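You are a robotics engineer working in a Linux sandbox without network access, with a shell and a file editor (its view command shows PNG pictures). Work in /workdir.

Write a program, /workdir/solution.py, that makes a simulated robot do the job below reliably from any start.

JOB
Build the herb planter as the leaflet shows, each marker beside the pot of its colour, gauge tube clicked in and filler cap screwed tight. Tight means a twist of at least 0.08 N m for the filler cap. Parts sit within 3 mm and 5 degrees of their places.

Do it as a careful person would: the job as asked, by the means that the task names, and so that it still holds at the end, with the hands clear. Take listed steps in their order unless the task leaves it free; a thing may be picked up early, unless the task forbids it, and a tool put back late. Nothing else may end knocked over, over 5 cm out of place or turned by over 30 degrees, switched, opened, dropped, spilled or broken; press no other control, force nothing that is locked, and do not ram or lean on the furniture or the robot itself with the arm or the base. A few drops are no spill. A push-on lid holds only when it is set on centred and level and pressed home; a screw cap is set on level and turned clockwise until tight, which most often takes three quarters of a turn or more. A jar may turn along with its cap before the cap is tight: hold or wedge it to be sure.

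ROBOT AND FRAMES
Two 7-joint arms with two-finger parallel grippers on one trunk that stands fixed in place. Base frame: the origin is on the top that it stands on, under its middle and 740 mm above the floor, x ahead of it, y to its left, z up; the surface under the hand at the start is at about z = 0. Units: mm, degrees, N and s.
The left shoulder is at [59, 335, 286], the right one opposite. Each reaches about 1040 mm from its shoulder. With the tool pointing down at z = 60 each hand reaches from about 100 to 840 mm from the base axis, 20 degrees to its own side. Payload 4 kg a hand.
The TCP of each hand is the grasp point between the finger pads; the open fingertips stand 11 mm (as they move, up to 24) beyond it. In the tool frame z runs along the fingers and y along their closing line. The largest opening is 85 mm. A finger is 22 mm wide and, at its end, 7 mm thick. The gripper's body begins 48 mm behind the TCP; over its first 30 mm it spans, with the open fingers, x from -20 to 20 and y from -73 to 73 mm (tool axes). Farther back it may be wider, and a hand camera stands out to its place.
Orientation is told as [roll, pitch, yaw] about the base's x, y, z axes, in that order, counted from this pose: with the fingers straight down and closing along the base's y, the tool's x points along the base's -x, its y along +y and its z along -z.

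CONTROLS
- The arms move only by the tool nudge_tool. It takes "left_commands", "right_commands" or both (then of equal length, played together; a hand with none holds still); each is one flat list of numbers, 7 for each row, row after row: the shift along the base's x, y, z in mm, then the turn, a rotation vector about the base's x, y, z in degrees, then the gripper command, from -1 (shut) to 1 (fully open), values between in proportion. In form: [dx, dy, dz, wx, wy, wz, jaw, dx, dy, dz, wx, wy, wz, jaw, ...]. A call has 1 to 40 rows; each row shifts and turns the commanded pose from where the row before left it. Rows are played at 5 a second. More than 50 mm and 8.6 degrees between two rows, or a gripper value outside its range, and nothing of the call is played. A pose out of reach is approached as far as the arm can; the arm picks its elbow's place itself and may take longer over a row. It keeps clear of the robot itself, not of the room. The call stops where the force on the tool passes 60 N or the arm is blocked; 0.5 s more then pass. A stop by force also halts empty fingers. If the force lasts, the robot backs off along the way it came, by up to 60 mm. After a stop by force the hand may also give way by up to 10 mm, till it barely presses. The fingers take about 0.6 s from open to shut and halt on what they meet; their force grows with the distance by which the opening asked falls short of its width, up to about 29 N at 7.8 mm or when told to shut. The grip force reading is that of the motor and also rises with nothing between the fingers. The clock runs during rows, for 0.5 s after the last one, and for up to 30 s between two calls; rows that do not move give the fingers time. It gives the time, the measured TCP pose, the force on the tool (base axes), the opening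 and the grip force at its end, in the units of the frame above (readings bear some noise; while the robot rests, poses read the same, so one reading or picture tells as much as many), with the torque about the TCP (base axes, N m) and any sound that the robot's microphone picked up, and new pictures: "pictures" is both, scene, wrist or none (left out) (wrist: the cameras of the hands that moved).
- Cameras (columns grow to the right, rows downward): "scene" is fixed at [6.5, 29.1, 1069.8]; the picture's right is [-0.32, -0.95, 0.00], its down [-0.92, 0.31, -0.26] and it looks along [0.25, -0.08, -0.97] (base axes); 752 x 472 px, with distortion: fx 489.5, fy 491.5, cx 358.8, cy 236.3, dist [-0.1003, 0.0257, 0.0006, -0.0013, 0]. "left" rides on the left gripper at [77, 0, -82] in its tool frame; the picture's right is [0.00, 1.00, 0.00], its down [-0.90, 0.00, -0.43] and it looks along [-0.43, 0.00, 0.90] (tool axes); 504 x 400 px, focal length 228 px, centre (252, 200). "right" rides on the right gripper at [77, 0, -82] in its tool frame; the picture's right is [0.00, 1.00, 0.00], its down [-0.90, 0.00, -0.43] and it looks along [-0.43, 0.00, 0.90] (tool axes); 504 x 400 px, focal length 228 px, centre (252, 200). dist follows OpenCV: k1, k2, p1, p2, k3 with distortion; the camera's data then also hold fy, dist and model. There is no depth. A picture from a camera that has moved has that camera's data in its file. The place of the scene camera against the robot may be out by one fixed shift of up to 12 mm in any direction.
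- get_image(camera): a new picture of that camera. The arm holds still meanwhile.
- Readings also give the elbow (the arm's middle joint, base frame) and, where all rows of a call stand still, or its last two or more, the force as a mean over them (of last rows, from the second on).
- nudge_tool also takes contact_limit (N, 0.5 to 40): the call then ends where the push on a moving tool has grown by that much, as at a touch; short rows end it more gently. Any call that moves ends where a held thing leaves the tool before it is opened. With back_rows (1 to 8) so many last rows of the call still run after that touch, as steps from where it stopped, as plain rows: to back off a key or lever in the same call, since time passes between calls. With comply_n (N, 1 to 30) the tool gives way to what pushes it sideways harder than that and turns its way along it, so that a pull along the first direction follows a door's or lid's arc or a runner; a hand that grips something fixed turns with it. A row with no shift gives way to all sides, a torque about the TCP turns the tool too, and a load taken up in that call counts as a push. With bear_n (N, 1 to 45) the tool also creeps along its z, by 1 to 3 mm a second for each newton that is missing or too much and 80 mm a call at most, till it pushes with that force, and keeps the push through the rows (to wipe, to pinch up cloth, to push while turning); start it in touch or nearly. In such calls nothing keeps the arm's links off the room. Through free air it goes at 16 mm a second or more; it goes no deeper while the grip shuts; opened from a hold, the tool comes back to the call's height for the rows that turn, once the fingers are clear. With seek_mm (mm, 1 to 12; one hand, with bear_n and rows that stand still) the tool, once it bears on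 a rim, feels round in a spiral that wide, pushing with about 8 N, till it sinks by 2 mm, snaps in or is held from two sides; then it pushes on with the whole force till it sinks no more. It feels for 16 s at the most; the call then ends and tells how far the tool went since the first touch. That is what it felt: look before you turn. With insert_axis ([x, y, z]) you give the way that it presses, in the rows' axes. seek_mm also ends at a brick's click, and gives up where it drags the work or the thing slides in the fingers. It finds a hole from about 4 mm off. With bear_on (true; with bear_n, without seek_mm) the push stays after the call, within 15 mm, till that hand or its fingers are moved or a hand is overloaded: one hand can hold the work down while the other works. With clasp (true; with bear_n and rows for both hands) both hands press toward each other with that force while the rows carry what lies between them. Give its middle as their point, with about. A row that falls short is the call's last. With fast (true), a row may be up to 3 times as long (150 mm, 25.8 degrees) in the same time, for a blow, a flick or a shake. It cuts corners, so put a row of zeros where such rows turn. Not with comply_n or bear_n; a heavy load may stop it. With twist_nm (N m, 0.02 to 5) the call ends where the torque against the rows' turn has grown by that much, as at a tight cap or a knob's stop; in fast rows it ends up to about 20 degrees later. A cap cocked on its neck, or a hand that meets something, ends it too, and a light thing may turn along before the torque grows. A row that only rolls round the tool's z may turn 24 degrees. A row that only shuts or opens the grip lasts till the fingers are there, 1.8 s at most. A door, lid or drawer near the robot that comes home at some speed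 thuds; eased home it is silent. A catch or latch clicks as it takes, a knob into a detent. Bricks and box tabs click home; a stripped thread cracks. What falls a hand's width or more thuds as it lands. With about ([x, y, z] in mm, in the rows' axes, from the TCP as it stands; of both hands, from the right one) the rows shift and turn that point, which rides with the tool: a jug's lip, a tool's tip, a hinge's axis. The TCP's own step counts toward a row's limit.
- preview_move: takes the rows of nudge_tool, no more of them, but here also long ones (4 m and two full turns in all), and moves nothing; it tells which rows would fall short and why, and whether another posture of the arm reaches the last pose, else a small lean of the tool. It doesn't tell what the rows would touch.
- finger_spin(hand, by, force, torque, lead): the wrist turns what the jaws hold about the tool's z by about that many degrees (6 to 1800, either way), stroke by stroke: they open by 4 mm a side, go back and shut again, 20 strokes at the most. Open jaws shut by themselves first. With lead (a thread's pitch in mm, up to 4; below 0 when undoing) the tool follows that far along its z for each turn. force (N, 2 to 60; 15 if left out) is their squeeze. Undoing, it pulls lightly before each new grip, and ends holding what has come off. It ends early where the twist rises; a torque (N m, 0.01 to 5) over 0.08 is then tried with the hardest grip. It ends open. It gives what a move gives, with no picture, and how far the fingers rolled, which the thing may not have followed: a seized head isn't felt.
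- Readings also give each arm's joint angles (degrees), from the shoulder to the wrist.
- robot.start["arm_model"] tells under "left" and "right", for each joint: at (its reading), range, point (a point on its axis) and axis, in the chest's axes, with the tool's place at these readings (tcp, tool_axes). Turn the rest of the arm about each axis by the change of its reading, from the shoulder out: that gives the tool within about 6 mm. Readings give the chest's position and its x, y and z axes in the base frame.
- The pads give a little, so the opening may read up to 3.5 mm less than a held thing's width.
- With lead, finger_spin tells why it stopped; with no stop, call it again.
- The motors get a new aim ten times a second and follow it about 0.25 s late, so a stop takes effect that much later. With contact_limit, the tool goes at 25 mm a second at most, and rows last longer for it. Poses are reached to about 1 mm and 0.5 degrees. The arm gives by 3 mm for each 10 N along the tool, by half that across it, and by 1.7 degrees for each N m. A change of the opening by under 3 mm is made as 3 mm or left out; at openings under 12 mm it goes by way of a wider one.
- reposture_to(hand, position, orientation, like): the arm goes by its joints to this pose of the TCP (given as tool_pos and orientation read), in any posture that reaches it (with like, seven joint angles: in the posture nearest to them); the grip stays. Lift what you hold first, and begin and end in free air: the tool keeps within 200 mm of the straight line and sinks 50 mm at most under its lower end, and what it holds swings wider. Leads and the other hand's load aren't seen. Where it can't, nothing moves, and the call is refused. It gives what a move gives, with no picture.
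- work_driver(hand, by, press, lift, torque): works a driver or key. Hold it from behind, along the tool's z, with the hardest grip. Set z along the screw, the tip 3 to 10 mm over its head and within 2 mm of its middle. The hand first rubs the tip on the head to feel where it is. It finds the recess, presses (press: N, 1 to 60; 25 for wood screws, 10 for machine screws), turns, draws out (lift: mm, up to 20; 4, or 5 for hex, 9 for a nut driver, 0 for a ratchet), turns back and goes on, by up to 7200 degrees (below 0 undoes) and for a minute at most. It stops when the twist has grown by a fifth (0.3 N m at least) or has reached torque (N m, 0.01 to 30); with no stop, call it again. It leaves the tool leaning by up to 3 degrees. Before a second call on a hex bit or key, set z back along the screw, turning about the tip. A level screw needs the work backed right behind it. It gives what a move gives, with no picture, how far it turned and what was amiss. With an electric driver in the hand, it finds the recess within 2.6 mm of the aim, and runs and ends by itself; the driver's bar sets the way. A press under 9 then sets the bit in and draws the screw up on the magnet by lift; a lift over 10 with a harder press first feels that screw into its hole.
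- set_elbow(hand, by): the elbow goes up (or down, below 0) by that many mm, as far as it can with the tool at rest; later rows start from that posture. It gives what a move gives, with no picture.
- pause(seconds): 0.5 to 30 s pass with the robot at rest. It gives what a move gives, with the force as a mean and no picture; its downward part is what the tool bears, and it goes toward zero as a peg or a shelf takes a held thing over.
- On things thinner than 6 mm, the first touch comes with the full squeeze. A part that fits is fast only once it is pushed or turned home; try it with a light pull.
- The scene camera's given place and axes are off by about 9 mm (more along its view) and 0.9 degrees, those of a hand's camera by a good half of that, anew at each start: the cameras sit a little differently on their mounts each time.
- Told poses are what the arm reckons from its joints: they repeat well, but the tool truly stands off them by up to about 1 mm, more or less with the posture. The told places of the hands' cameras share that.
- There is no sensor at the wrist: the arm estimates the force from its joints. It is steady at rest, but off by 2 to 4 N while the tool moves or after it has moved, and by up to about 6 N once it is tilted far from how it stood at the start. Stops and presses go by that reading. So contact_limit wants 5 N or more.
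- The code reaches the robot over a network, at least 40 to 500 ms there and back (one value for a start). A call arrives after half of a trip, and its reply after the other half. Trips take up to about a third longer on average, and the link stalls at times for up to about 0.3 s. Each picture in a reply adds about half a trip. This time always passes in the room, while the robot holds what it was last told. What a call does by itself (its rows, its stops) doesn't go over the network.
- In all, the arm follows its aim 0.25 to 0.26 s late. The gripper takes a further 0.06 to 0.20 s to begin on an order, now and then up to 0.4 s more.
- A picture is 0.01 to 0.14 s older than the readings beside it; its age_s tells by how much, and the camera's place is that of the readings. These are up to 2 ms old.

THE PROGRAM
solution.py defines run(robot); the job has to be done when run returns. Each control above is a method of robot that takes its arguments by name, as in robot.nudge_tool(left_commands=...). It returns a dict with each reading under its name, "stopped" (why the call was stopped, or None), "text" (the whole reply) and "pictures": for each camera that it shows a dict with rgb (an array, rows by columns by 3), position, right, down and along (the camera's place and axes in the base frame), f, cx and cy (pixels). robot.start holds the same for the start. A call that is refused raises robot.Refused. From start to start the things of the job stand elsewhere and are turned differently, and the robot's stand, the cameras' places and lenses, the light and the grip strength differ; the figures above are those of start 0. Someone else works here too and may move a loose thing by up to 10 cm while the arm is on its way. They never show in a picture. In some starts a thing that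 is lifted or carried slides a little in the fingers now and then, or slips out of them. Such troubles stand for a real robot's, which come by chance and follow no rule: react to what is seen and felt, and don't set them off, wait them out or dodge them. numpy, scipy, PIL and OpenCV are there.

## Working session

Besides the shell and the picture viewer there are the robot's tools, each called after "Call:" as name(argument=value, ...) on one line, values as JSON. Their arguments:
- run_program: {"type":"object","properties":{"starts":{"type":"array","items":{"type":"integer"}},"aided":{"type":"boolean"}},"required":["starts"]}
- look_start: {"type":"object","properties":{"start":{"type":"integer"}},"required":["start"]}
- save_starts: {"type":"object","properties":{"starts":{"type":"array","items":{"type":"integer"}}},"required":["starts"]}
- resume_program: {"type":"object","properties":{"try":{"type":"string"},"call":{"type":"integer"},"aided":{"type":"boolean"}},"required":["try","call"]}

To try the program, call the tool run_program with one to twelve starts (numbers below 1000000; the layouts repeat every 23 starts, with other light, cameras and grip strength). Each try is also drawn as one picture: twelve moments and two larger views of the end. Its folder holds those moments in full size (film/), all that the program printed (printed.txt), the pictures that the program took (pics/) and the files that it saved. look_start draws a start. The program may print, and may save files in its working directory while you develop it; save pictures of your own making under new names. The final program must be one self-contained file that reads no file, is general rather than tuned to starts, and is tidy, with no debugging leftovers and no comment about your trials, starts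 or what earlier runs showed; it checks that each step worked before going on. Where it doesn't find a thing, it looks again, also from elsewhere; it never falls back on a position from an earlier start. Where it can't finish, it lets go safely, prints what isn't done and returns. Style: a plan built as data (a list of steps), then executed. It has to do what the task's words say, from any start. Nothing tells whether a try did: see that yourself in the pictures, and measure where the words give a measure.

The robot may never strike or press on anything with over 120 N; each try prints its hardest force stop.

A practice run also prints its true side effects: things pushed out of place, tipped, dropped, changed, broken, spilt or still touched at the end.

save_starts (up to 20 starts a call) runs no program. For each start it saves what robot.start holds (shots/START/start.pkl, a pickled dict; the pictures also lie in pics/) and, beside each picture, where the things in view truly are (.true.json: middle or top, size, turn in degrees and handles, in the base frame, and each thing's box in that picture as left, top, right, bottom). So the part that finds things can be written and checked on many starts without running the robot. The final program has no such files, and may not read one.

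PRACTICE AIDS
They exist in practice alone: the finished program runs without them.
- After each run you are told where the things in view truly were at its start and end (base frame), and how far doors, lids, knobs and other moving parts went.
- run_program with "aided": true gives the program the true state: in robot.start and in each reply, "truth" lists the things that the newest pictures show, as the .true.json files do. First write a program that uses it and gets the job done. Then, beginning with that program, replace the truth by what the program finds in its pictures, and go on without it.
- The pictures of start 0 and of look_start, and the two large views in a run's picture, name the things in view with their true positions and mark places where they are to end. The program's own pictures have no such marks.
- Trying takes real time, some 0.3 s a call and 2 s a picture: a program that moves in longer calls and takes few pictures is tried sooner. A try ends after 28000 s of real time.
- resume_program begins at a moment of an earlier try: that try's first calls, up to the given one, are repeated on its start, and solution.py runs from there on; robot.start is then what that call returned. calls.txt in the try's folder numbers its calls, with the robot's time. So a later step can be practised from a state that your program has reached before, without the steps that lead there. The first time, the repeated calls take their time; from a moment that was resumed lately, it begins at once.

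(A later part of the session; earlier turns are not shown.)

```bash
cd /workdir && cat src/60_bench.py
```

```text
# ---------------------------------------------------------------- what stands where

TALLEST_PART = 85.0


@dataclass(eq=False)
class Thing:
    kind: Kind
    colour: str
    place: Pose = None          # in the base frame, or in its host's; None while it is held or not yet seen
    host: "Thing" = None
    built: bool = False

    @property
    def pose(self):
        return self.place if self.host is None else self.host.pose @ self.place

    def __str__(self):
        return f"{self.colour} {self.kind.name}" if self.colour in POT_HOLES else self.kind.name


class Bench(Mover):
    """Knows the things on the table, and looks for them."""

    def __init__(self, robot, things):
        super().__init__(robot)
        self.things = things
        self.table = self.leaflet = self.hold = None
        self.ghosts = []        # kinds and places where a close look found nothing
        self.failures = []      # arms and tool poses with which something went wrong
        self.fell_at = None     # where the hand was when it lost the part now in work
        self.studied = None     # the pose that the last close look gave
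        self.attempt = None     # the arm and the tool pose now being tried

    def shapes(self, *left_out):
        known = [thing for thing in self.things if thing.place is not None and thing not in left_out]
        return [(LEAFLET, self.leaflet), (STAND, Pose())] + [(thing.kind.shape, thing.pose) for thing in known]

    def parts_of(self, host):
        return [thing for thing in self.things if thing.host is host]

    def relief(self, *left_out):
        return Relief(self.table, self.shapes(*left_out))

    def skyline(self):
        """The relief for ways across the table, on which a part may stand anywhere."""
        return Relief(self.table, self.shapes(), TALLEST_PART)

    def load(self, arm):
        return self.hold.load if self.hold and self.hold.arm is arm else ()

    def look(self, arm):
        return View(arm, arm.picture())

    def arm_for(self, spot):
        """The hand that is best placed to look at a spot."""
        return min(self.arms, key=lambda arm: (bool(self.load(arm)), abs(np.linalg.norm((spot - arm.shoulder)[:2]) - 450)))

    def take_turn(self, arm):
        """Get the other arm out of this one's way."""
        other = self.other(arm)
        if np.abs(other.joints - PARKED).max() > 8:
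            self.travel(other, other.forward(PARKED)[2], self.skyline(), self.load(other))

    def visit(self, arm, spot, distance, dislike, slant=0):
        """Views of spot from above: one, or none where the arm cannot get there."""
        relief = self.skyline()
        pose = self.viewpoint(arm, spot, distance, relief, dislike, slant)
        if pose is None:
            return []
        try:
            self.take_turn(arm)
            self.travel(arm, pose, relief, self.load(arm))
        except Trouble as trouble:  #dbg:except Trouble:
            log("   visit:", trouble)  #dbg
            return []
        mark(arm, "visit")  #dbg
        return [self.look(arm)]

    def sweep(self, stagger=1):
        """Views of the whole table."""
        stations = [self.table(vec(5 + 80 * stagger * (-1) ** i, y, 0)) for i, y in enumerate(range(-480, 481, 120))]
        views = []
        for arm in self.arms:
            for spot in sorted((spot for spot in stations if (spot[1] > 0) == (arm.side > 0)), key=lambda spot: -abs(spot[1])):
                views += self.visit(arm, spot, 330, lambda yaw: abs(wrap(yaw - 90, 180)) / 30)
        return views

    def look_round(self, arm, stations, slant=0):
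        """Views from as many sides as there are stations, each a spot and the distance to keep from it."""
        views, used = [], []
        for spot, distance in stations:
            views += self.visit(arm, spot, distance, lambda yaw: sum(max(0, 85 - abs(wrap(yaw - other))) for other in used) / 10, slant)
            used.append(heading(arm.aim.R[:, 1]) - 90)
        return views

    def circle_round(self, arm, pose):
        """Views of a large thing from four sides and from near and far."""
        stations = ((190, 50), (290, -50), (190, -50), (240, 50))
        return self.look_round(arm, [(pose(vec(aside, 0, 30)), distance) for distance, aside in stations])

    def places(self, thing, region=None, floor=None):
        """Spots where a thing may rest: on the floor of another thing or on the table, within a circle or anywhere."""
        if floor:
            spots = floor.pose(grid(-108, 108, -82, 82, thing.kind.step) + UP * (DECK_TOP if floor.kind is DECK else TANK_FLOOR))
        else:
            spots = self.table(grid(-395, 395, -590, 590, thing.kind.step)) + UP * (thing.built and thing.pose.p[2])
        return spots if region is None else spots[np.linalg.norm((spots - region[0])[:, :2], axis=1) < region[1]]

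    def credit(self, kind, pose):
        """How far a sighting at this pose is to be believed; many an edge looks like a lying wick."""
        ghosts = sum(kind is other and np.linalg.norm(pose(kind.pivot) - spot) < 15 for other, spot in self.ghosts)
        return 0.7 ** (ghosts + (kind is WICK and pose.tilt > 8))

    def blockers(self, group, floor=None):
        """The shapes that may hide like things, which may well stand in a rack or on the given floor."""
        racks = [thing for thing in self.things if thing.kind in (FLOAT_RACK, MARKER_RACK)]
        return self.shapes(*group, *self.parts_of(group[0]), *racks * (group[0] not in racks), *self.things[:2] * bool(floor))

    def sightings(self, group, views, lying, region=None, floor=None):
        """Poses at which like things show in what the other things leave free of the pictures, each with its score."""
        kind, colour, others = group[0].kind, group[0].colour, self.blockers(group, floor)
        clear, places = [view.without(others) for view in views], self.places(group[0], region, floor)
        furniture = Relief(self.table, [(LEAFLET, self.leaflet)])
        found = [fitted(kind, colour, pose, views, others) for way in ((0, 0), *lying) * bool(len(places))
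                 for pose in candidates(kind, colour, clear, turned_poses(kind, *way), places, len(group))]
        return [(score * self.credit(kind, pose), pose) for score, pose in found
                if furniture.headroom(pose(on_axis(0, kind.core)), 6).min() > -14]

    def gather(self, things, views):
        """Look for things all over the table in the pictures; gives those that were not surely seen."""
        doubtful = []
        for (kind, _), group in itertools.groupby(things, lambda thing: (thing.kind, thing.colour)):
            group = list(group)
            found = distinct(kind, self.sightings(group, views, kind.lying[:kind in (TUBE, MARKER)]))
            if kind.lying and sum(score > kind.sure for score, _ in found) < len(group):
                found = distinct(kind, self.sightings(group, views, kind.lying))
            for view in views:
                view.cache.clear()
            log("   gather", group[0], ' | '.join('%.2f %s %.0f %.0f' % (s, p.p, p.yaw, p.tilt) for s, p in found[:len(group) + 1]))  #dbg
            for thing, (score, pose) in zip(group, found + [(0, None)] * len(group)):
                if score > kind.sure or (thing.place is None and score > 0.6 * kind.sure):
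                    thing.place = pose
                if score <= kind.sure:
                    doubtful.append(thing)
        return doubtful

    def weighed(self, thing, sightings, views):
        """Sightings, marked down where they leave colour unexplained, hang in the air or are sunk into something."""
        kind, weighed = thing.kind, []
        solids = Relief(self.table, [(other.kind.shape, other.pose) for other in self.things[:4] if other.place is not None])
        supports, cores = self.relief(thing), np.array([pose(kind.pivot) for _, pose in sightings])
        shares = np.array([explained(kind, thing.colour, pose, views) for _, pose in sightings])
        for (score, pose), core, share in zip(sightings, cores, shares):
            skin = pose(kind.skin)
            odd = supports.headroom(skin, 4).min() > 8 or (pose.tilt > 8 and solids.headroom(skin, -6).min() < -12)
            weighed.append((score * (1 - 0.5 * odd) * (share / shares[np.linalg.norm(cores - core, axis=1) < 60].max()) ** 2, pose))
        return weighed

    def best_sighting(self, thing, views, region):
        """The likeliest pose of a thing that may have come to rest in any way, with its score."""
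        kind, colour, (tank, deck) = thing.kind, thing.colour, self.things[:2]
        floors = (None, deck if deck.built else tank)[:1 + bool(kind.grips and kind is not DECK)]
        found = [entry for floor in floors for entry in self.sightings([thing], views, kind.lying, region, floor)]
        if kind.lying:
            alike = self.shapes(thing, *[other for other in self.things if other.colour != colour])[2:]
            own, others = [view.without(alike) for view in views], self.blockers([thing])
            loose = [pose for _, pose in sorted(found, key=RATING, reverse=True)[:5]]
            if kind.slender:
                places = np.vstack([self.places(thing, region) + UP * z for z in range(3, 62, 3)])
                loose += candidates(kind, colour, own, propped_poses(kind), places, 2, 0.6)
            found += [(0.88 * score * self.credit(kind, pose), pose)
                      for score, pose in (fitted(kind, colour, pose, views, others, free=True) for pose in loose) if pose.tilt > 12]
            found = self.weighed(thing, sorted(found, key=RATING)[-16:], own)
        for view in views:
            view.cache.clear()
        self.seen = sorted(found, key=RATING, reverse=True)  #dbg
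        log("   sighted", thing, len(views), ' | '.join('%.2f %s %.0f %.0f' % (s, p(kind.pivot), p.yaw, p.tilt) for s, p in self.seen[:3]))  #dbg
        return max(found, key=RATING, default=(0, None))

    def locate(self, thing, views, near):
        """Place a thing where the pictures show it near a point; tells if they do."""
        score, pose = self.best_sighting(thing, views, (near, 60))
        if not score or score <= min(thing.kind.sure, thing.kind.plain) * self.credit(thing.kind, pose):
            return False
        thing.place = pose
        snap("hunt_%s" % thing, views, [(thing.kind.shape, thing.pose)])  #dbg
        return True

    def look_closely(self, thing, near):
        """Look at a spot from all sides for a thing, and see whether the parts beside it still stand; tells if it is there."""
        views = self.look_round(self.arm_for(near), [(near, 235 + np.ptp(thing.kind.hull[:, 0]) / 4)] * 4, 25)
        if len(views) < 2 or not self.locate(thing, views, near):
            return False
        self.studied = thing.place
        for other in self.things:
            if (other.kind.lying and other is not thing and not other.built and other.place is not None
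                    and np.linalg.norm(other.pose.p - near) < 90 and edge_share(other.kind.shape, other.pose, views, self.shapes(other)) < 0.2):
                self.locate(other, views, other.pose.p)
        return True

    def hunt(self, thing, around):
        """Look for a thing near a point, then all over the table, and make sure of it from close by; tells if it was seen."""
        kind, spot, views = thing.kind, around * (1, 1, 0), []
        for stagger in (0, 0, 1, -1):
            views += self.sweep(stagger) if stagger else self.look_round(self.arm_for(spot), [(spot, 330)] * 3, 15 * (not views))
            score, pose = self.best_sighting(thing, views, None if stagger else (spot, 240))
            if score > 0.5 * kind.sure:
                if self.look_closely(thing, pose(kind.pivot)):
                    return True
                self.ghosts.append((kind, pose(kind.pivot)))
        return False

    def survey(self):
        """Find the furniture, the cameras' true seats and all the things."""
        for arm in self.arms:
            arm.move(arm.aim.raised(max(0, 330 - arm.aim.p[2])))
        for arm in self.arms:
            self.swing(arm, arm.forward(OVERLOOKING)[2])
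        for arm in self.arms: mark(arm, "park")  #dbg
        overview = [self.look(arm) for arm in self.arms]
        self.table, self.leaflet = find_furniture(overview)
        views = self.sweep()
        spots = self.table(grid(-250, 150, -550, 550, 10))
        for arm in self.arms:
            arm.tint = np.median(np.vstack([sample(view.chroma, view.project(spots)[None])[0][view.shows(spots)]
                                            for view in overview + views if view.arm is arm]), 0)
        tank = self.things[0]
        if self.gather([tank], views):
            views += self.sweep(-1)
            if self.gather([tank], views):
                raise Trouble("the tank was not found")
        for arm in self.arms[::-1]:
            views += self.circle_round(arm, tank.pose)
        own = {arm: [view for view in views if view.arm is arm] for arm in self.arms}
        for arm in self.arms:
            tank.place = seat_roughly(arm, TANK, tank.pose, own[arm])
            tank.place, = seat_finely(arm, [(TANK.shape, tank.pose)], own[arm], (4, 3, 3, 2, 2, 1.5))
            log("  seat", arm.name, seat(arm), arm.tint)  #dbg
        large = [thing for thing in self.things if thing.kind in (TANK, DECK, POT, CAP)]
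        unseen = self.gather(large, views)
        for arm in self.arms:
            seat_finely(arm, [(thing.kind.shape, upright(*thing.pose.p[:2], 0, thing.pose.yaw)) for thing in large
                              if thing not in unseen and thing.pose.tilt < 30], own[arm], (4, 3, 3, 2, 2, 2, 1.5, 1.5))
            log("  seat", arm.name, seat(arm))  #dbg
        doubtful = self.gather([thing for thing in self.things if thing in unseen or thing not in large], views)
        if doubtful:
            self.gather(doubtful, views + self.sweep(-1))
        snap("survey", views, self.shapes()[2:], 1)  #dbg
```

```bash
cd /workdir && cat src/65_grasp.py
```

```text
# ---------------------------------------------------------------- choosing how to hold things

FINGER_HALF, PAD_DEPTH = 11.0, 8.0
CLEARANCES = ((12, 0), (8, 0.2), (6, 0.5), (4, 1.2), (2, 3), (0, 6))    # room beside the fingers in mm, and its cost
WIDE, NARROW = 20.0, 9.0                                        # by how much the fingers open round a part
STEEPEST_LEAN = 50.0


@dataclass
class Hold:
    arm: Arm
    thing: Thing
    inside: Pose                # the thing's pose in the tool's frame
    width: float
    opening: float
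    seen: Pose = None           # that pose as the hand's camera makes it out
    level: bool = True          # whether the thing stood upright when it was taken
    troubles: int = 0

    @property
    def narrowest(self):
        """The least opening that the fingers read while they have the thing."""
        return max(self.width - 4, 1.5)

    def tool_for(self, pose):
        """The tool's pose that gives the thing this one; over a lying thing the fingertips keep off the table."""
        tool = pose @ self.inside.inv()
        lowest = min(tool(hand_points(round(self.width + gap)))[:, 2].min() for gap in (0, NARROW))
        return tool.raised(max(0, 1.2 - lowest) * (pose.tilt > 30))

    def set_downs(self, rest):
        """The poses in which the thing is placed and turned as in rest while the fingers close level."""
        kind, (x, y, z), way = self.thing.kind, self.inside.R[:, 2], heading(rest.R[:, 2])
        erect = -heading((-z, -x))      # the tool's lean at which the thing stands upright
        if abs(y) > 0.7:
            turns = [(way - 90 * np.sign(y), 0)] * int(abs(rest.tilt - 90) < 30)
        elif rest.tilt > 30:
            turns = [(way, erect + rest.tilt), (way + 180, erect - rest.tilt)]
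        else:
            first = rest.yaw - (tool_pose((0, 0, 0), 0, erect) @ self.inside).yaw
            turns = [(first + yaw, erect) for yaw in range(0, 360, kind.period or 20)]
        return [kind.grounded(tool_pose((0, 0, 0), yaw, lean).R @ self.inside.R).shifted(rest(kind.pivot) * (1, 1, 0))
                for yaw, lean in turns if abs(wrap(lean)) < STEEPEST_LEAN]

    @property
    def load(self):
        return [self.inside(lump) for lump in self.thing.kind.shape.lumps()]


def spins(kind, pose):
    """The poses in which a part looks as it does in this one."""
    return [pose @ upright(0, 0, 0, yaw) for yaw in np.arange(0, 360, kind.period or 15)]


def rests(kind, spot, relief, tilt, roll):
    """Poses in which a part has room to stand or lie on a spot."""
    poses = [kind.resting(yaw, tilt, roll).shifted(spot) for yaw in range(0, 360 if tilt else kind.period or 1, 30)]
    return [pose for pose in poses if relief.headroom(pose(kind.skin) * (1, 1, 0), 14).min() > -1]


def standing_grasps(kind, pose):
    for grip in kind.grips:
        for lean, offset in itertools.product(grip.leans, grip.offsets):
            R = tool_pose((0, 0, 0), 0, lean).R
            pad = vec(offset, 0, grip.at + FINGER_HALF * abs(R[0, 2]) - PAD_DEPTH * R[2, 2])
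            local = Pose(R, pad - R[:, 2] * (fingertip(grip.width) - PAD_DEPTH))
            tools = [pose @ upright(0, 0, 0, yaw + 90 * (grip.across == 0)) @ local for yaw in range(0, 360, 180 if kind.period else 15)]
            for alike in [[tool] for tool in tools] if kind.period else [tools]:
                yield alike, grip.width, grip.cost + abs(lean) / 20 + abs(offset) / 20


def lying_grasps(kind, pose):
    floor, skin = pose(kind.hull)[:, 2].min(), pose(kind.skin)
    level = [unit(np.cross(pose.R[:, 2], UP))] if pose.tilt < 165 else [pose.R @ turn(UP * a)[0] for a in range(0, 180, 30)]
    for grip in kind.lying_grips:
        lines = level if grip.across is None else [pose.R[:, grip.across]]
        for line, side, lean in itertools.product(lines, (1, -1), range(-60, 61, 10)):
            if abs(line[2]) > 0.35 or (grip.across == 2 and abs(lean) > 20):
                continue
            x = unit(np.cross(UP, side * line))
            R = np.column_stack([x, side * line, np.cross(x, side * line)]) @ turn([0, lean, 0])
            tips = pose(UP * grip.at) + R[:, 2] * grip.depth
            tips[2] = max(tips[2], floor * (floor > 3) + 1.5 + FINGER_HALF * abs(R[2, 0]) + grip.width / 2 * abs(R[2, 1]))
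            local = (skin - tips) @ R
            between = local[(np.abs(local[:, 0]) < FINGER_HALF + 0.5) & (local[:, 2] < 0), 1]
            if len(between) and abs(np.ptp(between) - grip.width) < 1.5:
                yield [Pose(R, tips - R[:, 2] * fingertip(grip.width))], grip.width, grip.cost + (lean / 90) ** 2 + 3 * abs(line[2])


def grasps(kind, pose):
    """Tool poses that take a part as it rests, in groups that hold it alike, each with its width and its cost."""
    return (standing_grasps if pose.tilt < 30 else lying_grasps)(kind, pose)


def overhead(tool, points):
    """The tool raised so far that these points of it are above any loose part."""
    return tool.raised(max(80, TALLEST_PART + 25 - tool(points)[:, 2].min()))


class Planner(Bench):
    """Finds the arm and the grasp that suit both ends of a part's way."""

    def rate(self, arm, tool, width, opening, relief):
        """The cost of holding the tool at this pose and of coming down to it; inf if that cannot be done."""
        joints, strain = arm.inverse(tool)
        if strain > 1:
            return np.inf
        hand = np.vstack([hand_points(round(width)), hand_points(round(opening))])
        above = overhead(tool, hand)
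        joints_above, strain_above = arm.inverse(above)
        leeway = min(self.leeway(arm, joints, relief), self.leeway(arm, joints_above, relief))
        if strain_above > 1.15 or leeway < 2 or relief.headroom(above(hand), 14).min() < -10:
            return np.inf
        if leeway < 100:
            leeway = min(leeway, self.leeway(arm, arm.inverse(above.raised(80))[0], relief))
        fingers, body = tool(hand[hand[:, 2] > -35]), tool(hand[hand[:, 2] <= -35])
        for margin, cost in CLEARANCES:
            if relief.headroom(fingers, margin).min() > 0.5 and relief.headroom(body, margin + 6).min() > 6:
                cost += 2 * sum(arm is other and likeness(tool, pose) > 2.97 and np.linalg.norm(tool.p - pose.p) < 15
                                for other, pose in self.failures)
                return cost + 2 * strain + max(0, 2.5 - leeway / 16) + np.abs(joints - arm.joints).max() / 600
        return np.inf

    def best_goal(self, hold, goals, relief, dislike=lambda tool: 0):
        """The cost of the easiest goal to set a held part down at, and its number."""
        options = [(np.inf, 0)]
        for which, goal in enumerate(goals):
            lean = angle_between(goal.R @ hold.inside.R[2], -UP) / STEEPEST_LEAN
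            if lean <= 1:
                tool = hold.tool_for(goal)
                options.append((self.rate(hold.arm, tool, hold.width, hold.width + NARROW, relief) + dislike(tool) + lean ** 2, which))
        return min(options)

    def holds(self, thing, pose, relief):
        """The ways to pick a thing up from a pose, each with its cost, the best first."""
        found = []
        for arm, (tools, width, cost) in itertools.product(self.arms, grasps(thing.kind, pose)):
            cost += 0.3 * (np.abs(arm.joints - PARKED).max() < 8)
            options = [(self.rate(arm, tool, width, width + gap, relief) + 0.4 * (gap == NARROW), width + gap, tool)
                       for tool in tools for gap in (WIDE, NARROW)]
            extra, opening, tool = min(options, key=lambda option: option[0])
            if extra < np.inf:
                found.append((cost + extra, Hold(arm, thing, tool.inv() @ pose, width, opening, level=pose.tilt < 30)))
        return sorted(found, key=lambda entry: entry[0])

    def choose(self, holds, goals_of, relief, limit=np.inf):
        """The best of the holds for taking its thing to one of its goals, with its cost, if that is under the limit."""
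        best = limit, None
        for cost, hold in holds:
            if cost < best[0]:
                best = min(best, (cost + self.best_goal(hold, goals_of(hold), relief)[0], hold), key=RATING)
        return best if best[1] else (np.inf, None)

    def free_spots(self, relief, near):
        """Spots on the table with room all round, the roomiest and nearest first."""
        spots = self.table(grid(-240, 240, -480, 480, 30))
        room = sum(relief.headroom(spots, margin) > -1 for margin in (56, 76, 96))
        chosen = []
        for i in np.argsort(np.linalg.norm((spots - near)[:, :2], axis=1) - 250 * room):
            if room[i] and all(np.linalg.norm(spots[i] - other) > 70 for other in chosen):
                chosen.append(spots[i])
        return chosen[:12]

    def onward(self, thing, rest, goals, relief):
        """The cost of taking a thing on from where it is set down: to one of the goals, or first onto its foot."""
        holds, standing = self.holds(thing, rest, relief), thing.kind.resting(0).shifted(rest.p * (1, 1, 0))
        if rest.tilt < 30 or thing.kind is TUBE:
            cost = self.choose(holds, lambda hold: goals, relief)[0]
            if rest.tilt < 30 or cost < np.inf:
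                return cost
        if rest.tilt > 2 * STEEPEST_LEAN + 10:
            return 10 + min((cost for cost, _ in holds), default=np.inf)
        return 7 + self.choose(holds, lambda hold: hold.set_downs(standing), relief)[0]

    def stopover(self, thing, holds, goals, relief):
        """The cost, the hold and the pose on the table with which a thing goes on best: standing if it can, else lying."""
        kind, best, spots = thing.kind, (np.inf, None, None), self.free_spots(relief, thing.pose.p)
        further = 2 if kind is TUBE else 7      # the least that the rest of the way costs from a lying pose
        for way in [(0, 0)] + [way for way in kind.lying if 30 < thing.pose.tilt and way[0] < max(thing.pose.tilt - 20, 100)]:
            for spot in spots:
                for rest in rests(kind, spot, relief, *way):
                    cost, hold = self.choose(holds, lambda hold: hold.set_downs(rest), relief, best[0] - (further if way[0] else 1))
                    if hold:
                        cost += abs((hold.set_downs(rest)[0](kind.pivot) - rest(kind.pivot))[2]) / 4
                        best = min(best, (cost + self.onward(thing, rest, goals, relief), hold, rest), key=RATING)
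                if best[0] < holds[0][0] + 3 + further * bool(way[0]):
                    return best
        return best

    def route(self, thing, goals):
        """How to hold a thing, and where to set it down first if it goes to the goals better from there."""
        relief = self.relief(thing)
        holds = self.holds(thing, thing.pose, relief)
        if not holds:
            raise Hemmed(f"the fingers have no room round the {thing}")
        cost, hold = self.choose(holds, lambda hold: goals, relief)
        best = cost + 6 * (thing.pose.tilt > 30 and thing.kind is not TUBE), hold, None     # a fallen part is rather stood up first
        log("   direct cost %.2f" % cost)  #dbg
        if not hold or (thing.pose.tilt > 30 and best[0] > 4.5):
            best = min(best, self.stopover(thing, holds, goals, relief), key=RATING)
            if best[2]: log("   stopover cost %.2f" % best[0], best[2].p, "yaw %.0f tilt %.0f" % (best[2].yaw, best[2].tilt))  #dbg
        if not best[1]:
            raise Hemmed(f"no grasp takes the {thing} to its place")
        return best[1:]

    def drag_route(self, thing):
        """The arm, the pose of its shut fingers on top of a hemmed-in thing, and the shift that gets it into the open."""
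        relief, skin, core = self.relief(thing), thing.pose(thing.kind.skin), thing.pose(thing.kind.pivot)
        top = max(skin[np.linalg.norm((skin - core)[:, :2], axis=1) < 18], key=lambda point: point[2] - np.linalg.norm(point - core) / 3)
        best = np.inf, None, None, None
        for angle in range(0, 360, 30):
            shift = 40 * turn(UP * angle)[:, 0]
            blocked = max(np.mean(relief.headroom(skin + shift * share, 0) < -3) for share in (0.5, 1, 1.5))
            ease = min((cost for cost, _ in self.holds(thing, thing.pose.shifted(shift), relief)), default=12) + 100 * blocked
            ease += 20 * (np.abs(self.table.inv()(core + 3 * shift)[:2]) > (380, 580)).any()
            for arm, yaw, lean in itertools.product(self.arms, range(0, 360, 30), (0, 20, 40) if ease < best[0] else ()):
                R = tool_pose((0, 0, 0), yaw, lean).R
                tool = Pose(R, top + UP * 4 - R[:, 2] * fingertip(0))
                cost = ease + lean / 20 + self.rate(arm, tool, 0, 0, relief) + self.rate(arm, tool.shifted(shift), 0, 0, relief)
                best = min(best, (cost, arm, tool, shift), key=RATING)
        if not best[1]:
            raise Trouble(f"the {thing} is out of the fingers' reach")
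        return best[1:]

    def vantage(self, arm, tool, spot, relief, load=()):
        """A pose turned as tool from which the camera sees spot past the fingers, from a little aside."""
        above = overhead(tool, np.vstack([hand_points(round(arm.width)), *load]))
        for ray in ((0, 0, 1), (-0.3, 0, 1), (-0.3, 0.35, 1), (-0.3, -0.35, 1), (-0.5, 0.5, 1), (-0.5, -0.5, 1), (-0.45, 0, 1)):
            sight = tool.R @ unit(vec(*ray))
            for distance in range(130, 300, 15) if 15 < angle_between(sight, -UP) < 57 else ():
                pose = Pose(tool.R, spot - distance * sight - tool.R @ arm.mount.p)
                joints, strain = arm.inverse(pose)
                onward = [joints, arm.inverse(Pose(tool.R, (*tool.p[:2], max(pose.p[2], above.p[2]))))[0]]
                if (strain < 1.1 and self.leeway(arm, joints, relief) > 25 and self.is_free(arm, joints, relief, load)
                        and self.way_is_free(arm, onward, relief, load)):
                    return pose
        return above
```

```bash
cd /workdir && cat src/70_job.py
```

```text
# ---------------------------------------------------------------- handling

ATTEMPTS = 9
TOUCH = 6.0
LEAD, PRESS, TIGHT = 3.0, 4.0, 0.22     # the cap's thread in mm a turn, mm of push on it, and the twist to reach in N m
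PECKS = [vec(np.cos(a), np.sin(a), 0) * r for r, count in ((0, 1), (1.2, 6), (2.3, 8), (3.5, 12))
         for a in sorted(np.arange(count) * 2 * np.pi / count, key=lambda a: abs(np.sin(a)))]


class Builder(Planner):
    """Picks parts up and builds them in."""

    def assembly(self, thing):
        """The shape of a thing with all that is built into it, and the other things, which may hide it."""
        parts, shape = [part for part in self.parts_of(thing) if part.kind is not TANK], Shape()
        for part in [thing, *parts]:
            shape.join(part.kind.shape, part.place.p * (part is not thing))
        return shape, self.shapes(thing, *parts)

    def refit(self, thing, views):
        """Fit a thing to the pictures; gives the share of its edges that the newest of them shows."""
        kind, (shape, others) = thing.kind, self.assembly(thing)
        spread = (3, 3, 1.5, 0, 0, 3) if thing.pose.tilt > 30 else (3, 3, 1.5, kind.askew, kind.askew, 3 * bool(kind.period))
        was = thing.place  #dbg
        thing.place = refine(shape, thing.pose, views, spread, blockers=others, pivot=kind.pivot)[0]
        log("    refit", thing, len(views), "share %.2f" % edge_share(shape, thing.pose, views[-1:], others), "moved", six(was, thing.place), "z %.1f" % thing.place.p[2])  #dbg
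        snap("refit_%s" % thing, views[-1:], [(shape, thing.place)], blockers=others)  #dbg
        return edge_share(shape, thing.pose, views[-1:], others)

    def look_at(self, arm, tool, spot):
        """A view of spot with the hand turned as tool."""
        relief = self.skyline()
        self.travel(arm, self.vantage(arm, tool, spot, relief, self.load(arm)), relief, self.load(arm))
        mark(arm, "vantage")  #dbg
        return self.look(arm)

    def approach(self, hold):
        """Look at a thing from aside and from just above; gives the rise from which the fingers can go down round it."""
        arm, thing, kind = hold.arm, hold.thing, hold.thing.kind
        self.take_turn(arm)
        if arm.width > hold.opening + 5:
            arm.grip(hold.opening)
        planned = thing.pose
        views = [self.look_at(arm, hold.tool_for(planned), planned(kind.pivot))]
        if self.refit(thing, views) < kind.plain * (0.7 if planned is self.studied else 1):
            self.ghosts.append((kind, planned(kind.pivot)))
            raise Lost(thing, planned(kind.pivot))
        if thing.colour in POT_HOLES: log("    colours", ["%s %.2f" % (c, judge(kind, c, thing.pose, views, self.shapes(thing))) for c in POT_HOLES])  #dbg
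        thing.place = max(spins(kind, thing.pose), key=lambda pose: likeness(pose, planned))
        if np.linalg.norm(thing.pose(kind.pivot) - planned(kind.pivot)) > 8 or likeness(thing.pose, planned) < 2.97:
            raise Trouble(f"the {thing} is not where it was")

        arm.opening = hold.opening
        top = thing.pose(kind.hull)[:, 2].max()
        rise = top + 8 - hold.tool_for(thing.pose)(hand_points(round(hold.width)))[:, 2].min()
        self.travel(arm, hold.tool_for(thing.pose).raised(rise), self.skyline())
        mark(arm, "over")  #dbg
        views.append(self.look(arm))
        if self.refit(thing, views) < 0.25:
            raise Lost(thing, planned(kind.pivot))
        told_truth(self.robot, thing.pose(kind.pivot), thing.pose)  #dbg
        return rise

    def grasp(self, hold):
        arm, thing = hold.arm, hold.thing
        self.attempt = arm, hold.tool_for(thing.pose)
        rise = self.approach(hold)
        tool = hold.tool_for(thing.pose)
        arm.move(tool.raised(rise), step=5)
        left = arm.feel(tool, 10)
        if left > 3:
            raise Missed(thing, f"the fingers met something beside the {thing}")
        arm.opening = 0.0
        arm.play([], hold=4, picture=True)
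        mark(arm, "shut")  #dbg
        log("    shut on %.1f" % arm.width, arm.read("grip_force"), "left %.1f" % left, six(tool, arm.told()))  #dbg
        if not hold.narrowest < arm.width < hold.width + 2.5:
            width = arm.width
            arm.grip(hold.opening)
            raise Missed(thing, f"the fingers shut to {width:.0f} mm on the {thing}")
        view = self.look(arm)
        hold.inside = hold.inside.shifted(((view.tool.inv() @ thing.pose).p - hold.inside.p) * (1, 0, 1))   # the pads centre it
        hold.seen = self.fit_in_hand(hold, hold.inside, view, (3, 2, 1.5, 1.5), self.shapes(thing))[0]
        self.hold, thing.place = hold, None
        free = refine(thing.kind.shape, view.tool @ hold.inside, [view], (0.01, 2, 0, 0, 0, 0), (3, 2, 1.5, 1.5), self.shapes(thing), view.tool.R)  #dbg
        log("    in hand support %.2f" % free[1], "y %.1f" % ((view.tool.inv() @ free[0]).p - hold.inside.p)[1], six(hold.inside, hold.seen))  #dbg
        snap("shut_%s" % thing, [view], [(thing.kind.shape, view.tool @ hold.inside)])  #dbg

    @staticmethod
    def fit_in_hand(hold, inside, view, radii, blockers=()):
        """The pose in the tool's frame that the picture shows of a held part, free to slide down between the pads."""
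        kind, pose = hold.thing.kind, view.tool @ inside
        if hold.level and kind is not DECK:
            pose, support = refine(kind.shape, pose, [view], (0, 0, 5, 0, 0, 0), radii, blockers, pose.R)
        else:
            pad = inside.inv()(vec(0, 0, fingertip(hold.width) - PAD_DEPTH))
            pose, support = refine(kind.shape, pose, [view], (2, 0.3, 4, 0, 5, 0), radii, blockers, view.tool.R, pad)
        return view.tool.inv() @ pose, support

    def watch_hold(self, view):
        """See whether the held part has slid; gives the view without it."""
        hold = self.hold
        shape = hold.thing.kind.shape
        before = refine(shape, view.tool @ hold.seen, [view], (0,) * 6, (1.5,))[1]
        seen, support = self.fit_in_hand(hold, hold.seen, view, (8, 6, 4, 3, 2, 1.5))
        slid = seen @ hold.seen.inv() @ hold.inside
        log("    held %.2f / %.2f" % (before, support), "width", hold.arm.width, six(hold.inside, slid))  #dbg
        shift = (hold.inside.inv() @ slid).p
        if support > before + 0.12 and np.linalg.norm(shift) > 1 and not (hold.level and shift[2] > 0):
            log("    SLID")  #dbg
            snap("slid_%s" % hold.thing, [view], [(shape, view.tool @ seen), (shape, view.tool @ hold.seen)])  #dbg
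            hold.inside, hold.seen = slid, seen
        return view.without([(shape, view.tool @ hold.inside)])

    def aim_for(self, goals, relief, dislike=lambda tool: 0):
        """Which of the goals suits the arm, and how far over it the held part is clear of all else."""
        hold = self.hold
        cost, which = self.best_goal(hold, goals, relief, dislike)
        if cost == np.inf:
            hold.troubles += 1
            raise Trouble(f"the {hold.thing} cannot be set down as it is held")
        tool = hold.tool_for(goals[which])
        self.attempt = hold.arm, tool
        rise = 7 - min(0, relief.headroom(tool(np.vstack(hold.load)), 4).min())
        log("    goal cost %.2f rise %.0f" % (cost, rise), hold.arm.inverse(tool)[0])  #dbg
        return which, rise

    def hover(self, step):
        """Bring the held part just over its seat; gives the seat, turned as suits the arm, and the rise above it."""
        hold, host = self.hold, step.host
        arm = hold.arm
        self.take_turn(arm)
        seats = spins(hold.thing.kind, step.seat)
        dislike = (lambda tool: -arm.inverse(tool)[0][6] / 100) if step.finish == "screw" else (lambda tool: 0)
        which, rise = self.aim_for([host.pose @ seat for seat in seats], self.relief(), dislike)
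        seat, views = seats[which], []
        if hold.thing.kind is not DECK:
            views.append(self.watch_hold(self.look_at(arm, hold.tool_for(host.pose @ seat), (host.pose @ seat).p + UP * rise)))
            if self.refit(host, views) < 0.42:
                raise Lost(host, host.pose.p)
            log("    empty", self.is_seated(step, views))  #dbg
        self.travel(arm, hold.tool_for(host.pose @ seat).raised(rise), self.skyline(), hold.load)
        mark(arm, "hover")  #dbg
        views.append(self.watch_hold(self.look(arm)))
        if hold.thing.kind is not DECK and self.refit(host, views) < 0.3:
            raise Lost(host, host.pose.p)
        return seat, rise

    def insert(self, step):
        """Lower the held part into its seat; where it meets a rim, try again a little aside."""
        hold = self.hold
        arm = hold.arm
        seat, rise = self.hover(step)
        tool = hold.tool_for(step.host.pose @ seat)
        axes = turn([0, 0, heading(tool.R[:, 1]) - 90])
        log("    foot seen off by", axes.T @ ((tool @ self.fit_in_hand(hold, hold.seen, self.look(arm), (4, 3, 2, 1.5, 1.5))[0]).p - (tool @ hold.inside).p))  #dbg
        for shift in PECKS:
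            target = tool.shifted(axes @ shift)
            arm.move(Pose(arm.aim.R, (*arm.aim.p[:2], target.p[2] + rise)), target.raised(rise), step=5)
            left = arm.feel(target.raised(-6), TOUCH) - 6
            log("    lowered", shift, "left %.1f" % left, "off", axes.T @ (arm.told().p - target.p), "F", arm.read("ft_force"))  #dbg
            if arm.width < hold.narrowest:
                raise Trouble(f"the {hold.thing} has left the fingers")
            if left < -5:
                break
            if left < step.slack:
                return
            rise = min(rise, left + 4)
        raise Lost(step.host, step.host.pose.p)

    def click(self):
        """Press the held part down, harder and harder, until it is heard to snap in."""
        arm = self.hold.arm
        start = arm.told().p[2]  #dbg
        slack = arm.read("ft_force")[2]
        for _ in range(9):
            if "snap" in str(arm.reply.get("heard")) or arm.read("ft_force")[2] > slack + 34:
                break
            arm.play(arm.path([arm.aim.raised(-4)], 2), hold=2)
            log("    pressed by %.1f" % (start - arm.told().p[2]), arm.read("ft_force"), arm.reply.get("heard"))  #dbg
        heard = "snap" in str(arm.reply.get("heard"))
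        arm.relax()
        if not heard:
            raise Trouble(f"the {self.hold.thing} has not clicked in")

    def room_to_roll(self, way, relief):
        """By how many degrees the hand can roll about the upright, clockwise (way -1) or back (way 1)."""
        hold = self.hold
        for angle in range(0, 250, 10):
            tool = hold.arm.aim.spun(way * (angle + 10)).raised(25)
            if way * hold.arm.inverse(tool)[0][6] > 125 or self.rate(hold.arm, tool, hold.width, hold.width + 12, relief) > 5.5:
                break
        return angle

    def twist(self, angle, **options):
        """Roll clockwise, pressing lightly and following the thread; gives the reason if it was stopped."""
        arm = self.hold.arm
        start = arm.aim.raised(arm.told().p[2] - arm.aim.p[2] - PRESS)
        turns = np.linspace(0, angle, int(np.ceil(angle / 4)) + 1)
        stopped = arm.play([start.spun(-a).raised(-a * LEAD / 360) for a in turns], hold=2, **options)
        log("    twist %.0f" % angle, "z %.1f" % arm.told().p[2], arm.joints, "T %.2f" % arm.read("ft_torque")[2], arm.read("ft_force"), "STOP" * bool(stopped))  #dbg
        return stopped

    def unhand(self):
        """Open the fingers round the cap; gives the twist that they held against it."""
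        arm = self.hold.arm
        held = arm.read("ft_torque")[2]
        arm.relax()
        arm.grip(self.hold.width + 12)
        log("    unhand %.2f" % (held - arm.read("ft_torque")[2]), "z %.1f" % arm.told().p[2])  #dbg
        return held - arm.read("ft_torque")[2]

    def screw(self):
        """Turn the held cap clockwise, stroke by stroke, until it withstands a good twist."""
        arm, relief = self.hold.arm, self.relief()
        slack = arm.read("ft_torque")[2]
        for _ in range(32):
            room = self.room_to_roll(-1, relief)
            if room < 20:
                self.unhand()
                back = self.room_to_roll(1, relief)
                if back < 30:
                    raise Trouble(f"the hand has no room to turn the {self.hold.thing}")
                arm.move(arm.aim.spun(back / 2), arm.aim.spun(back))
            elif self.twist(min(room, 60), twist_nm=0.2) or arm.read("ft_torque")[2] > slack + TIGHT:
                self.twist(4)
                if self.unhand() > TIGHT:
                    return
            else:
                continue
            slack = arm.read("ft_torque")[2]
            arm.grip(0)
        raise Trouble(f"the {self.hold.thing} does not come tight")

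    def release(self):
        """Let go and rise; gives a view of the part that was held."""
        hold = self.hold
        arm = hold.arm
        hold.thing.place, self.hold = arm.told() @ hold.inside, None
        arm.grip(hold.width + NARROW)
        log("    open T %.2f" % arm.read("ft_torque")[2])  #dbg
        back = arm.aim.shifted(-14 * arm.aim.R[:, 2])
        arm.move(back, back.raised(36), step=12, picture=True)
        mark(arm, "after")  #dbg
        return self.look(arm)

    def set_down(self, rest):
        """Set the held part down on the table, and see how it stays."""
        hold = self.hold
        arm, thing = hold.arm, hold.thing
        self.take_turn(arm)
        goals = hold.set_downs(rest)
        which, rise = self.aim_for(goals, self.relief())
        self.travel(arm, hold.tool_for(goals[which]).raised(rise + 10), self.skyline(), hold.load)
        self.watch_hold(self.look(arm))
        left = arm.feel(hold.tool_for(goals[which]).raised(-6), TOUCH) - 6
        log("    set down, left %.1f" % left)  #dbg
        if left > 5:
            raise Trouble(f"something is in the way of the {thing}")
        arm.relax()
        view = self.release()
        snap("aside_%s" % thing, [view], [(thing.kind.shape, thing.pose)])  #dbg
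        if not self.look_closely(thing, rest(thing.kind.pivot)):
            raise Lost(thing, rest.p)

    def put_away(self):
        """Set the held part down on a free spot, upright if it can be."""
        hold, relief = self.hold, self.relief()
        kind = hold.thing.kind
        for limit, way, spot in itertools.product((2, 6), ((0, 0), *kind.lying), self.free_spots(relief, hold.arm.aim.p)):
            for rest in rests(kind, spot, relief, *way):
                if self.best_goal(hold, hold.set_downs(rest), relief)[0] < limit:
                    return self.set_down(rest)
        raise Trouble(f"there is no room to set the {hold.thing} down")

    def drag(self, thing):
        """Draw a part that the fingers cannot get round into the open, with their tips on top of it."""
        arm, tool, shift = self.drag_route(thing)
        self.attempt, around = (arm, tool), thing.pose.p + shift
        log("   drag", arm.name, tool.p, shift)  #dbg
        self.take_turn(arm)
        arm.grip(0)
        self.travel(arm, tool.raised(15), self.skyline())
        arm.feel(tool.raised(-12), 5, step=2)
        arm.move(arm.aim.shifted(shift), step=3)
        arm.move(arm.aim.raised(40))
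        self.hunt(thing, around)

    def fetch(self, step):
        """Take a step's part in a hold that suits its seat, by way of the table where that is needed."""
        thing = step.part
        for _ in range(5):
            hold, rest = self.route(thing, spins(thing.kind, step.host.pose @ step.seat))
            log("  ", hold.arm.name, "at", thing.pose.p, "tilt %.0f lean %.0f" % (thing.pose.tilt, 180 - hold.tool_for(thing.pose).tilt), "width", hold.width, "opening", hold.opening, hold.arm.inverse(hold.tool_for(thing.pose))[0])  #dbg
            self.grasp(hold)
            hold.arm.move(hold.arm.aim.raised(24), step=8)
            inject(self, hold)  #dbg
            if rest is None:
                return
            self.set_down(rest)
        raise Trouble(f"no grasp takes the {thing} to its place")

    def look_over(self, host):
        """Views of the tank or the deck from all round, to which it is fitted anew."""
        views = self.circle_round(self.arm_for(host.pose.p), host.pose)
        if not views or self.refit(host, views) < 0.3:
            raise Lost(host, host.pose.p)
        return views

    def is_seated(self, step, views):
        """Whether the pictures show a step's part where it belongs."""
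        kind, others, goal = step.part.kind, self.shapes(step.part), step.goal
        pose = refine(kind.shape, goal, views, (2,) * 6, blockers=others, pivot=kind.pivot)[0]
        log("    check", step.part, len(views), "share %.2f judge %.2f" % (edge_share(kind.shape, pose, views, others), judge(kind, step.part.colour, pose, views, others)), six(goal, pose))  #dbg
        return (edge_share(kind.shape, pose, views, others) > 0.33 and likeness(pose, goal) > 2.992
                and np.linalg.norm(pose(kind.pivot) - goal(kind.pivot)) < 3)

    def confirm(self, step, views):
        """Make sure that a part is in its seat; one that turns up elsewhere has to be built in again."""
        thing, host = step.part, step.host
        if not (views and self.is_seated(step, views) or self.is_seated(step, self.look_over(host))):
            thing.host, thing.place, thing.built = None, step.goal, False
            if self.hunt(thing, step.goal.p) and np.linalg.norm(thing.pose.p - step.goal.p) > 4:
                step.placed = False
                raise Trouble(f"the {thing} is not in its seat")
            print(f"The {thing} was felt to go in, but the pictures do not bear that out.")
            log("  UNCONFIRMED", thing)  #dbg
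        told_truth(self.robot, step.goal.p, host.pose)  #dbg
        snap("after_%s" % thing, views, [(thing.kind.shape, step.goal)], blockers=self.shapes(thing))  #dbg
        if thing.kind is DECK:
            thing.place, host.host, host.place = step.goal, thing, step.seat.inv()
        else:
            thing.host, thing.place = host, step.seat
        thing.built = True

    def build_in(self, step):
        """Go on with a step from wherever it stands."""
        thing, views = step.part, []
        if not step.placed:
            if self.hold is None:
                self.fetch(step)
            self.insert(step)
            step.placed = True
        elif step.finish and not thing.built:
            holds = self.holds(thing, thing.pose, self.relief(thing))
            if not holds:
                raise Trouble(f"the {thing} cannot be reached in its place")
            self.grasp(holds[0][1])
        if self.hold:
            try:
                if step.finish:
                    getattr(self, step.finish)()
            finally:
                views.append(self.release())
                thing.place = step.goal
            if step.finish == "screw":
                self.settle(step.host, step.goal.p, views[0])
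        self.confirm(step, views)

    def settle(self, host, centre, view):
        """Find the host again, which may have turned along about this centre."""
        turned = [nudged(host.pose, vec(0, 0, 0, 0, 0, -angle), host.pose.inv()(centre), np.eye(3)) for angle in range(0, 70, 2)]
        fits = [refine(host.kind.shape, pose, [view], (3, 3, 0, 0, 0, 2), (8, 5, 3, 2), self.shapes(*self.things)) for pose in turned]
        log("    settled", six(host.pose, max(fits, key=lambda fit: fit[1])[0]), "%.2f" % max(f[1] for f in fits))  #dbg
        host.place = max(fits, key=lambda fit: fit[1])[0]

    def recover(self, step, trouble):
        """Get back to a known state after a trouble."""
        hold, thing = self.hold, step.part
        if hold and hold.arm.grip(0) < hold.narrowest:
            self.hold, self.fell_at = None, hold.arm.told().p
            log("  DROPPED at", self.fell_at)  #dbg
            if np.linalg.norm((self.fell_at - step.goal.p)[:2]) < 50 and self.is_seated(step, self.look_over(step.host)):
                thing.place, step.placed = step.goal, True
            return
        if self.attempt:
            self.failures.append(self.attempt)
            self.attempt = None
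        if isinstance(trouble, Lost) and trouble.thing is thing and step.placed:
            self.look_over(step.host)
            thing.place = step.goal
        elif isinstance(trouble, Lost):
            self.hunt(trouble.thing, trouble.around)
        elif isinstance(trouble, Hemmed) and thing.place is self.studied:
            self.drag(thing)
        elif isinstance(trouble, Hemmed):
            self.hunt(thing, thing.pose.p)
        if hold:
            hold.troubles += 1
            if hold.troubles > 1:
                self.put_away()

    def carry_out(self, step):
        """Do a step, mending what goes wrong on the way."""
        thing, trouble, self.fell_at, self.attempt = step.part, None, None, None
        for _ in range(ATTEMPTS):
            try:
                if trouble:
                    self.recover(step, trouble)
                if self.hold is None and thing.place is None:
                    self.hunt(thing, self.table.p if self.fell_at is None else self.fell_at)
                    if thing.place is None:
                        raise Trouble(f"the {thing} is nowhere to be seen")
                return self.build_in(step)
            except (Trouble, self.robot.Refused) as new:
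                log("  TROUBLE", new)  #dbg
                trouble = new
        raise Trouble(str(trouble))

    def carry_out_all(self, steps):
        """Do steps whose order is free; one that fails is taken up again after the others."""
        put_off = []
        for step in steps:
            try:
                self.carry_out(step)
            except Trouble:
                put_off.append(step)
                if self.hold:
                    self.put_away()
        for step in put_off:
            self.carry_out(step)

    def inspect(self, steps):
        """Look over what these steps have built, and go back to any part that is not seen in its seat."""
        try:
            views = self.look_over(steps[0].host)
        except Trouble:
            views = []
        for step in steps:
            if not (views and self.is_seated(step, views)):
                self.carry_out(step)

    def leave(self):
        """Set down what is still held and take the hands away."""
        if self.hold:
            try:
                self.put_away()
            except Trouble:
                if self.hold:
                    self.hold.arm.feel(self.hold.arm.aim.raised(-self.hold.arm.aim.p[2]), TOUCH)
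                    self.release()
        for arm in self.arms:
            self.take_turn(arm)
```

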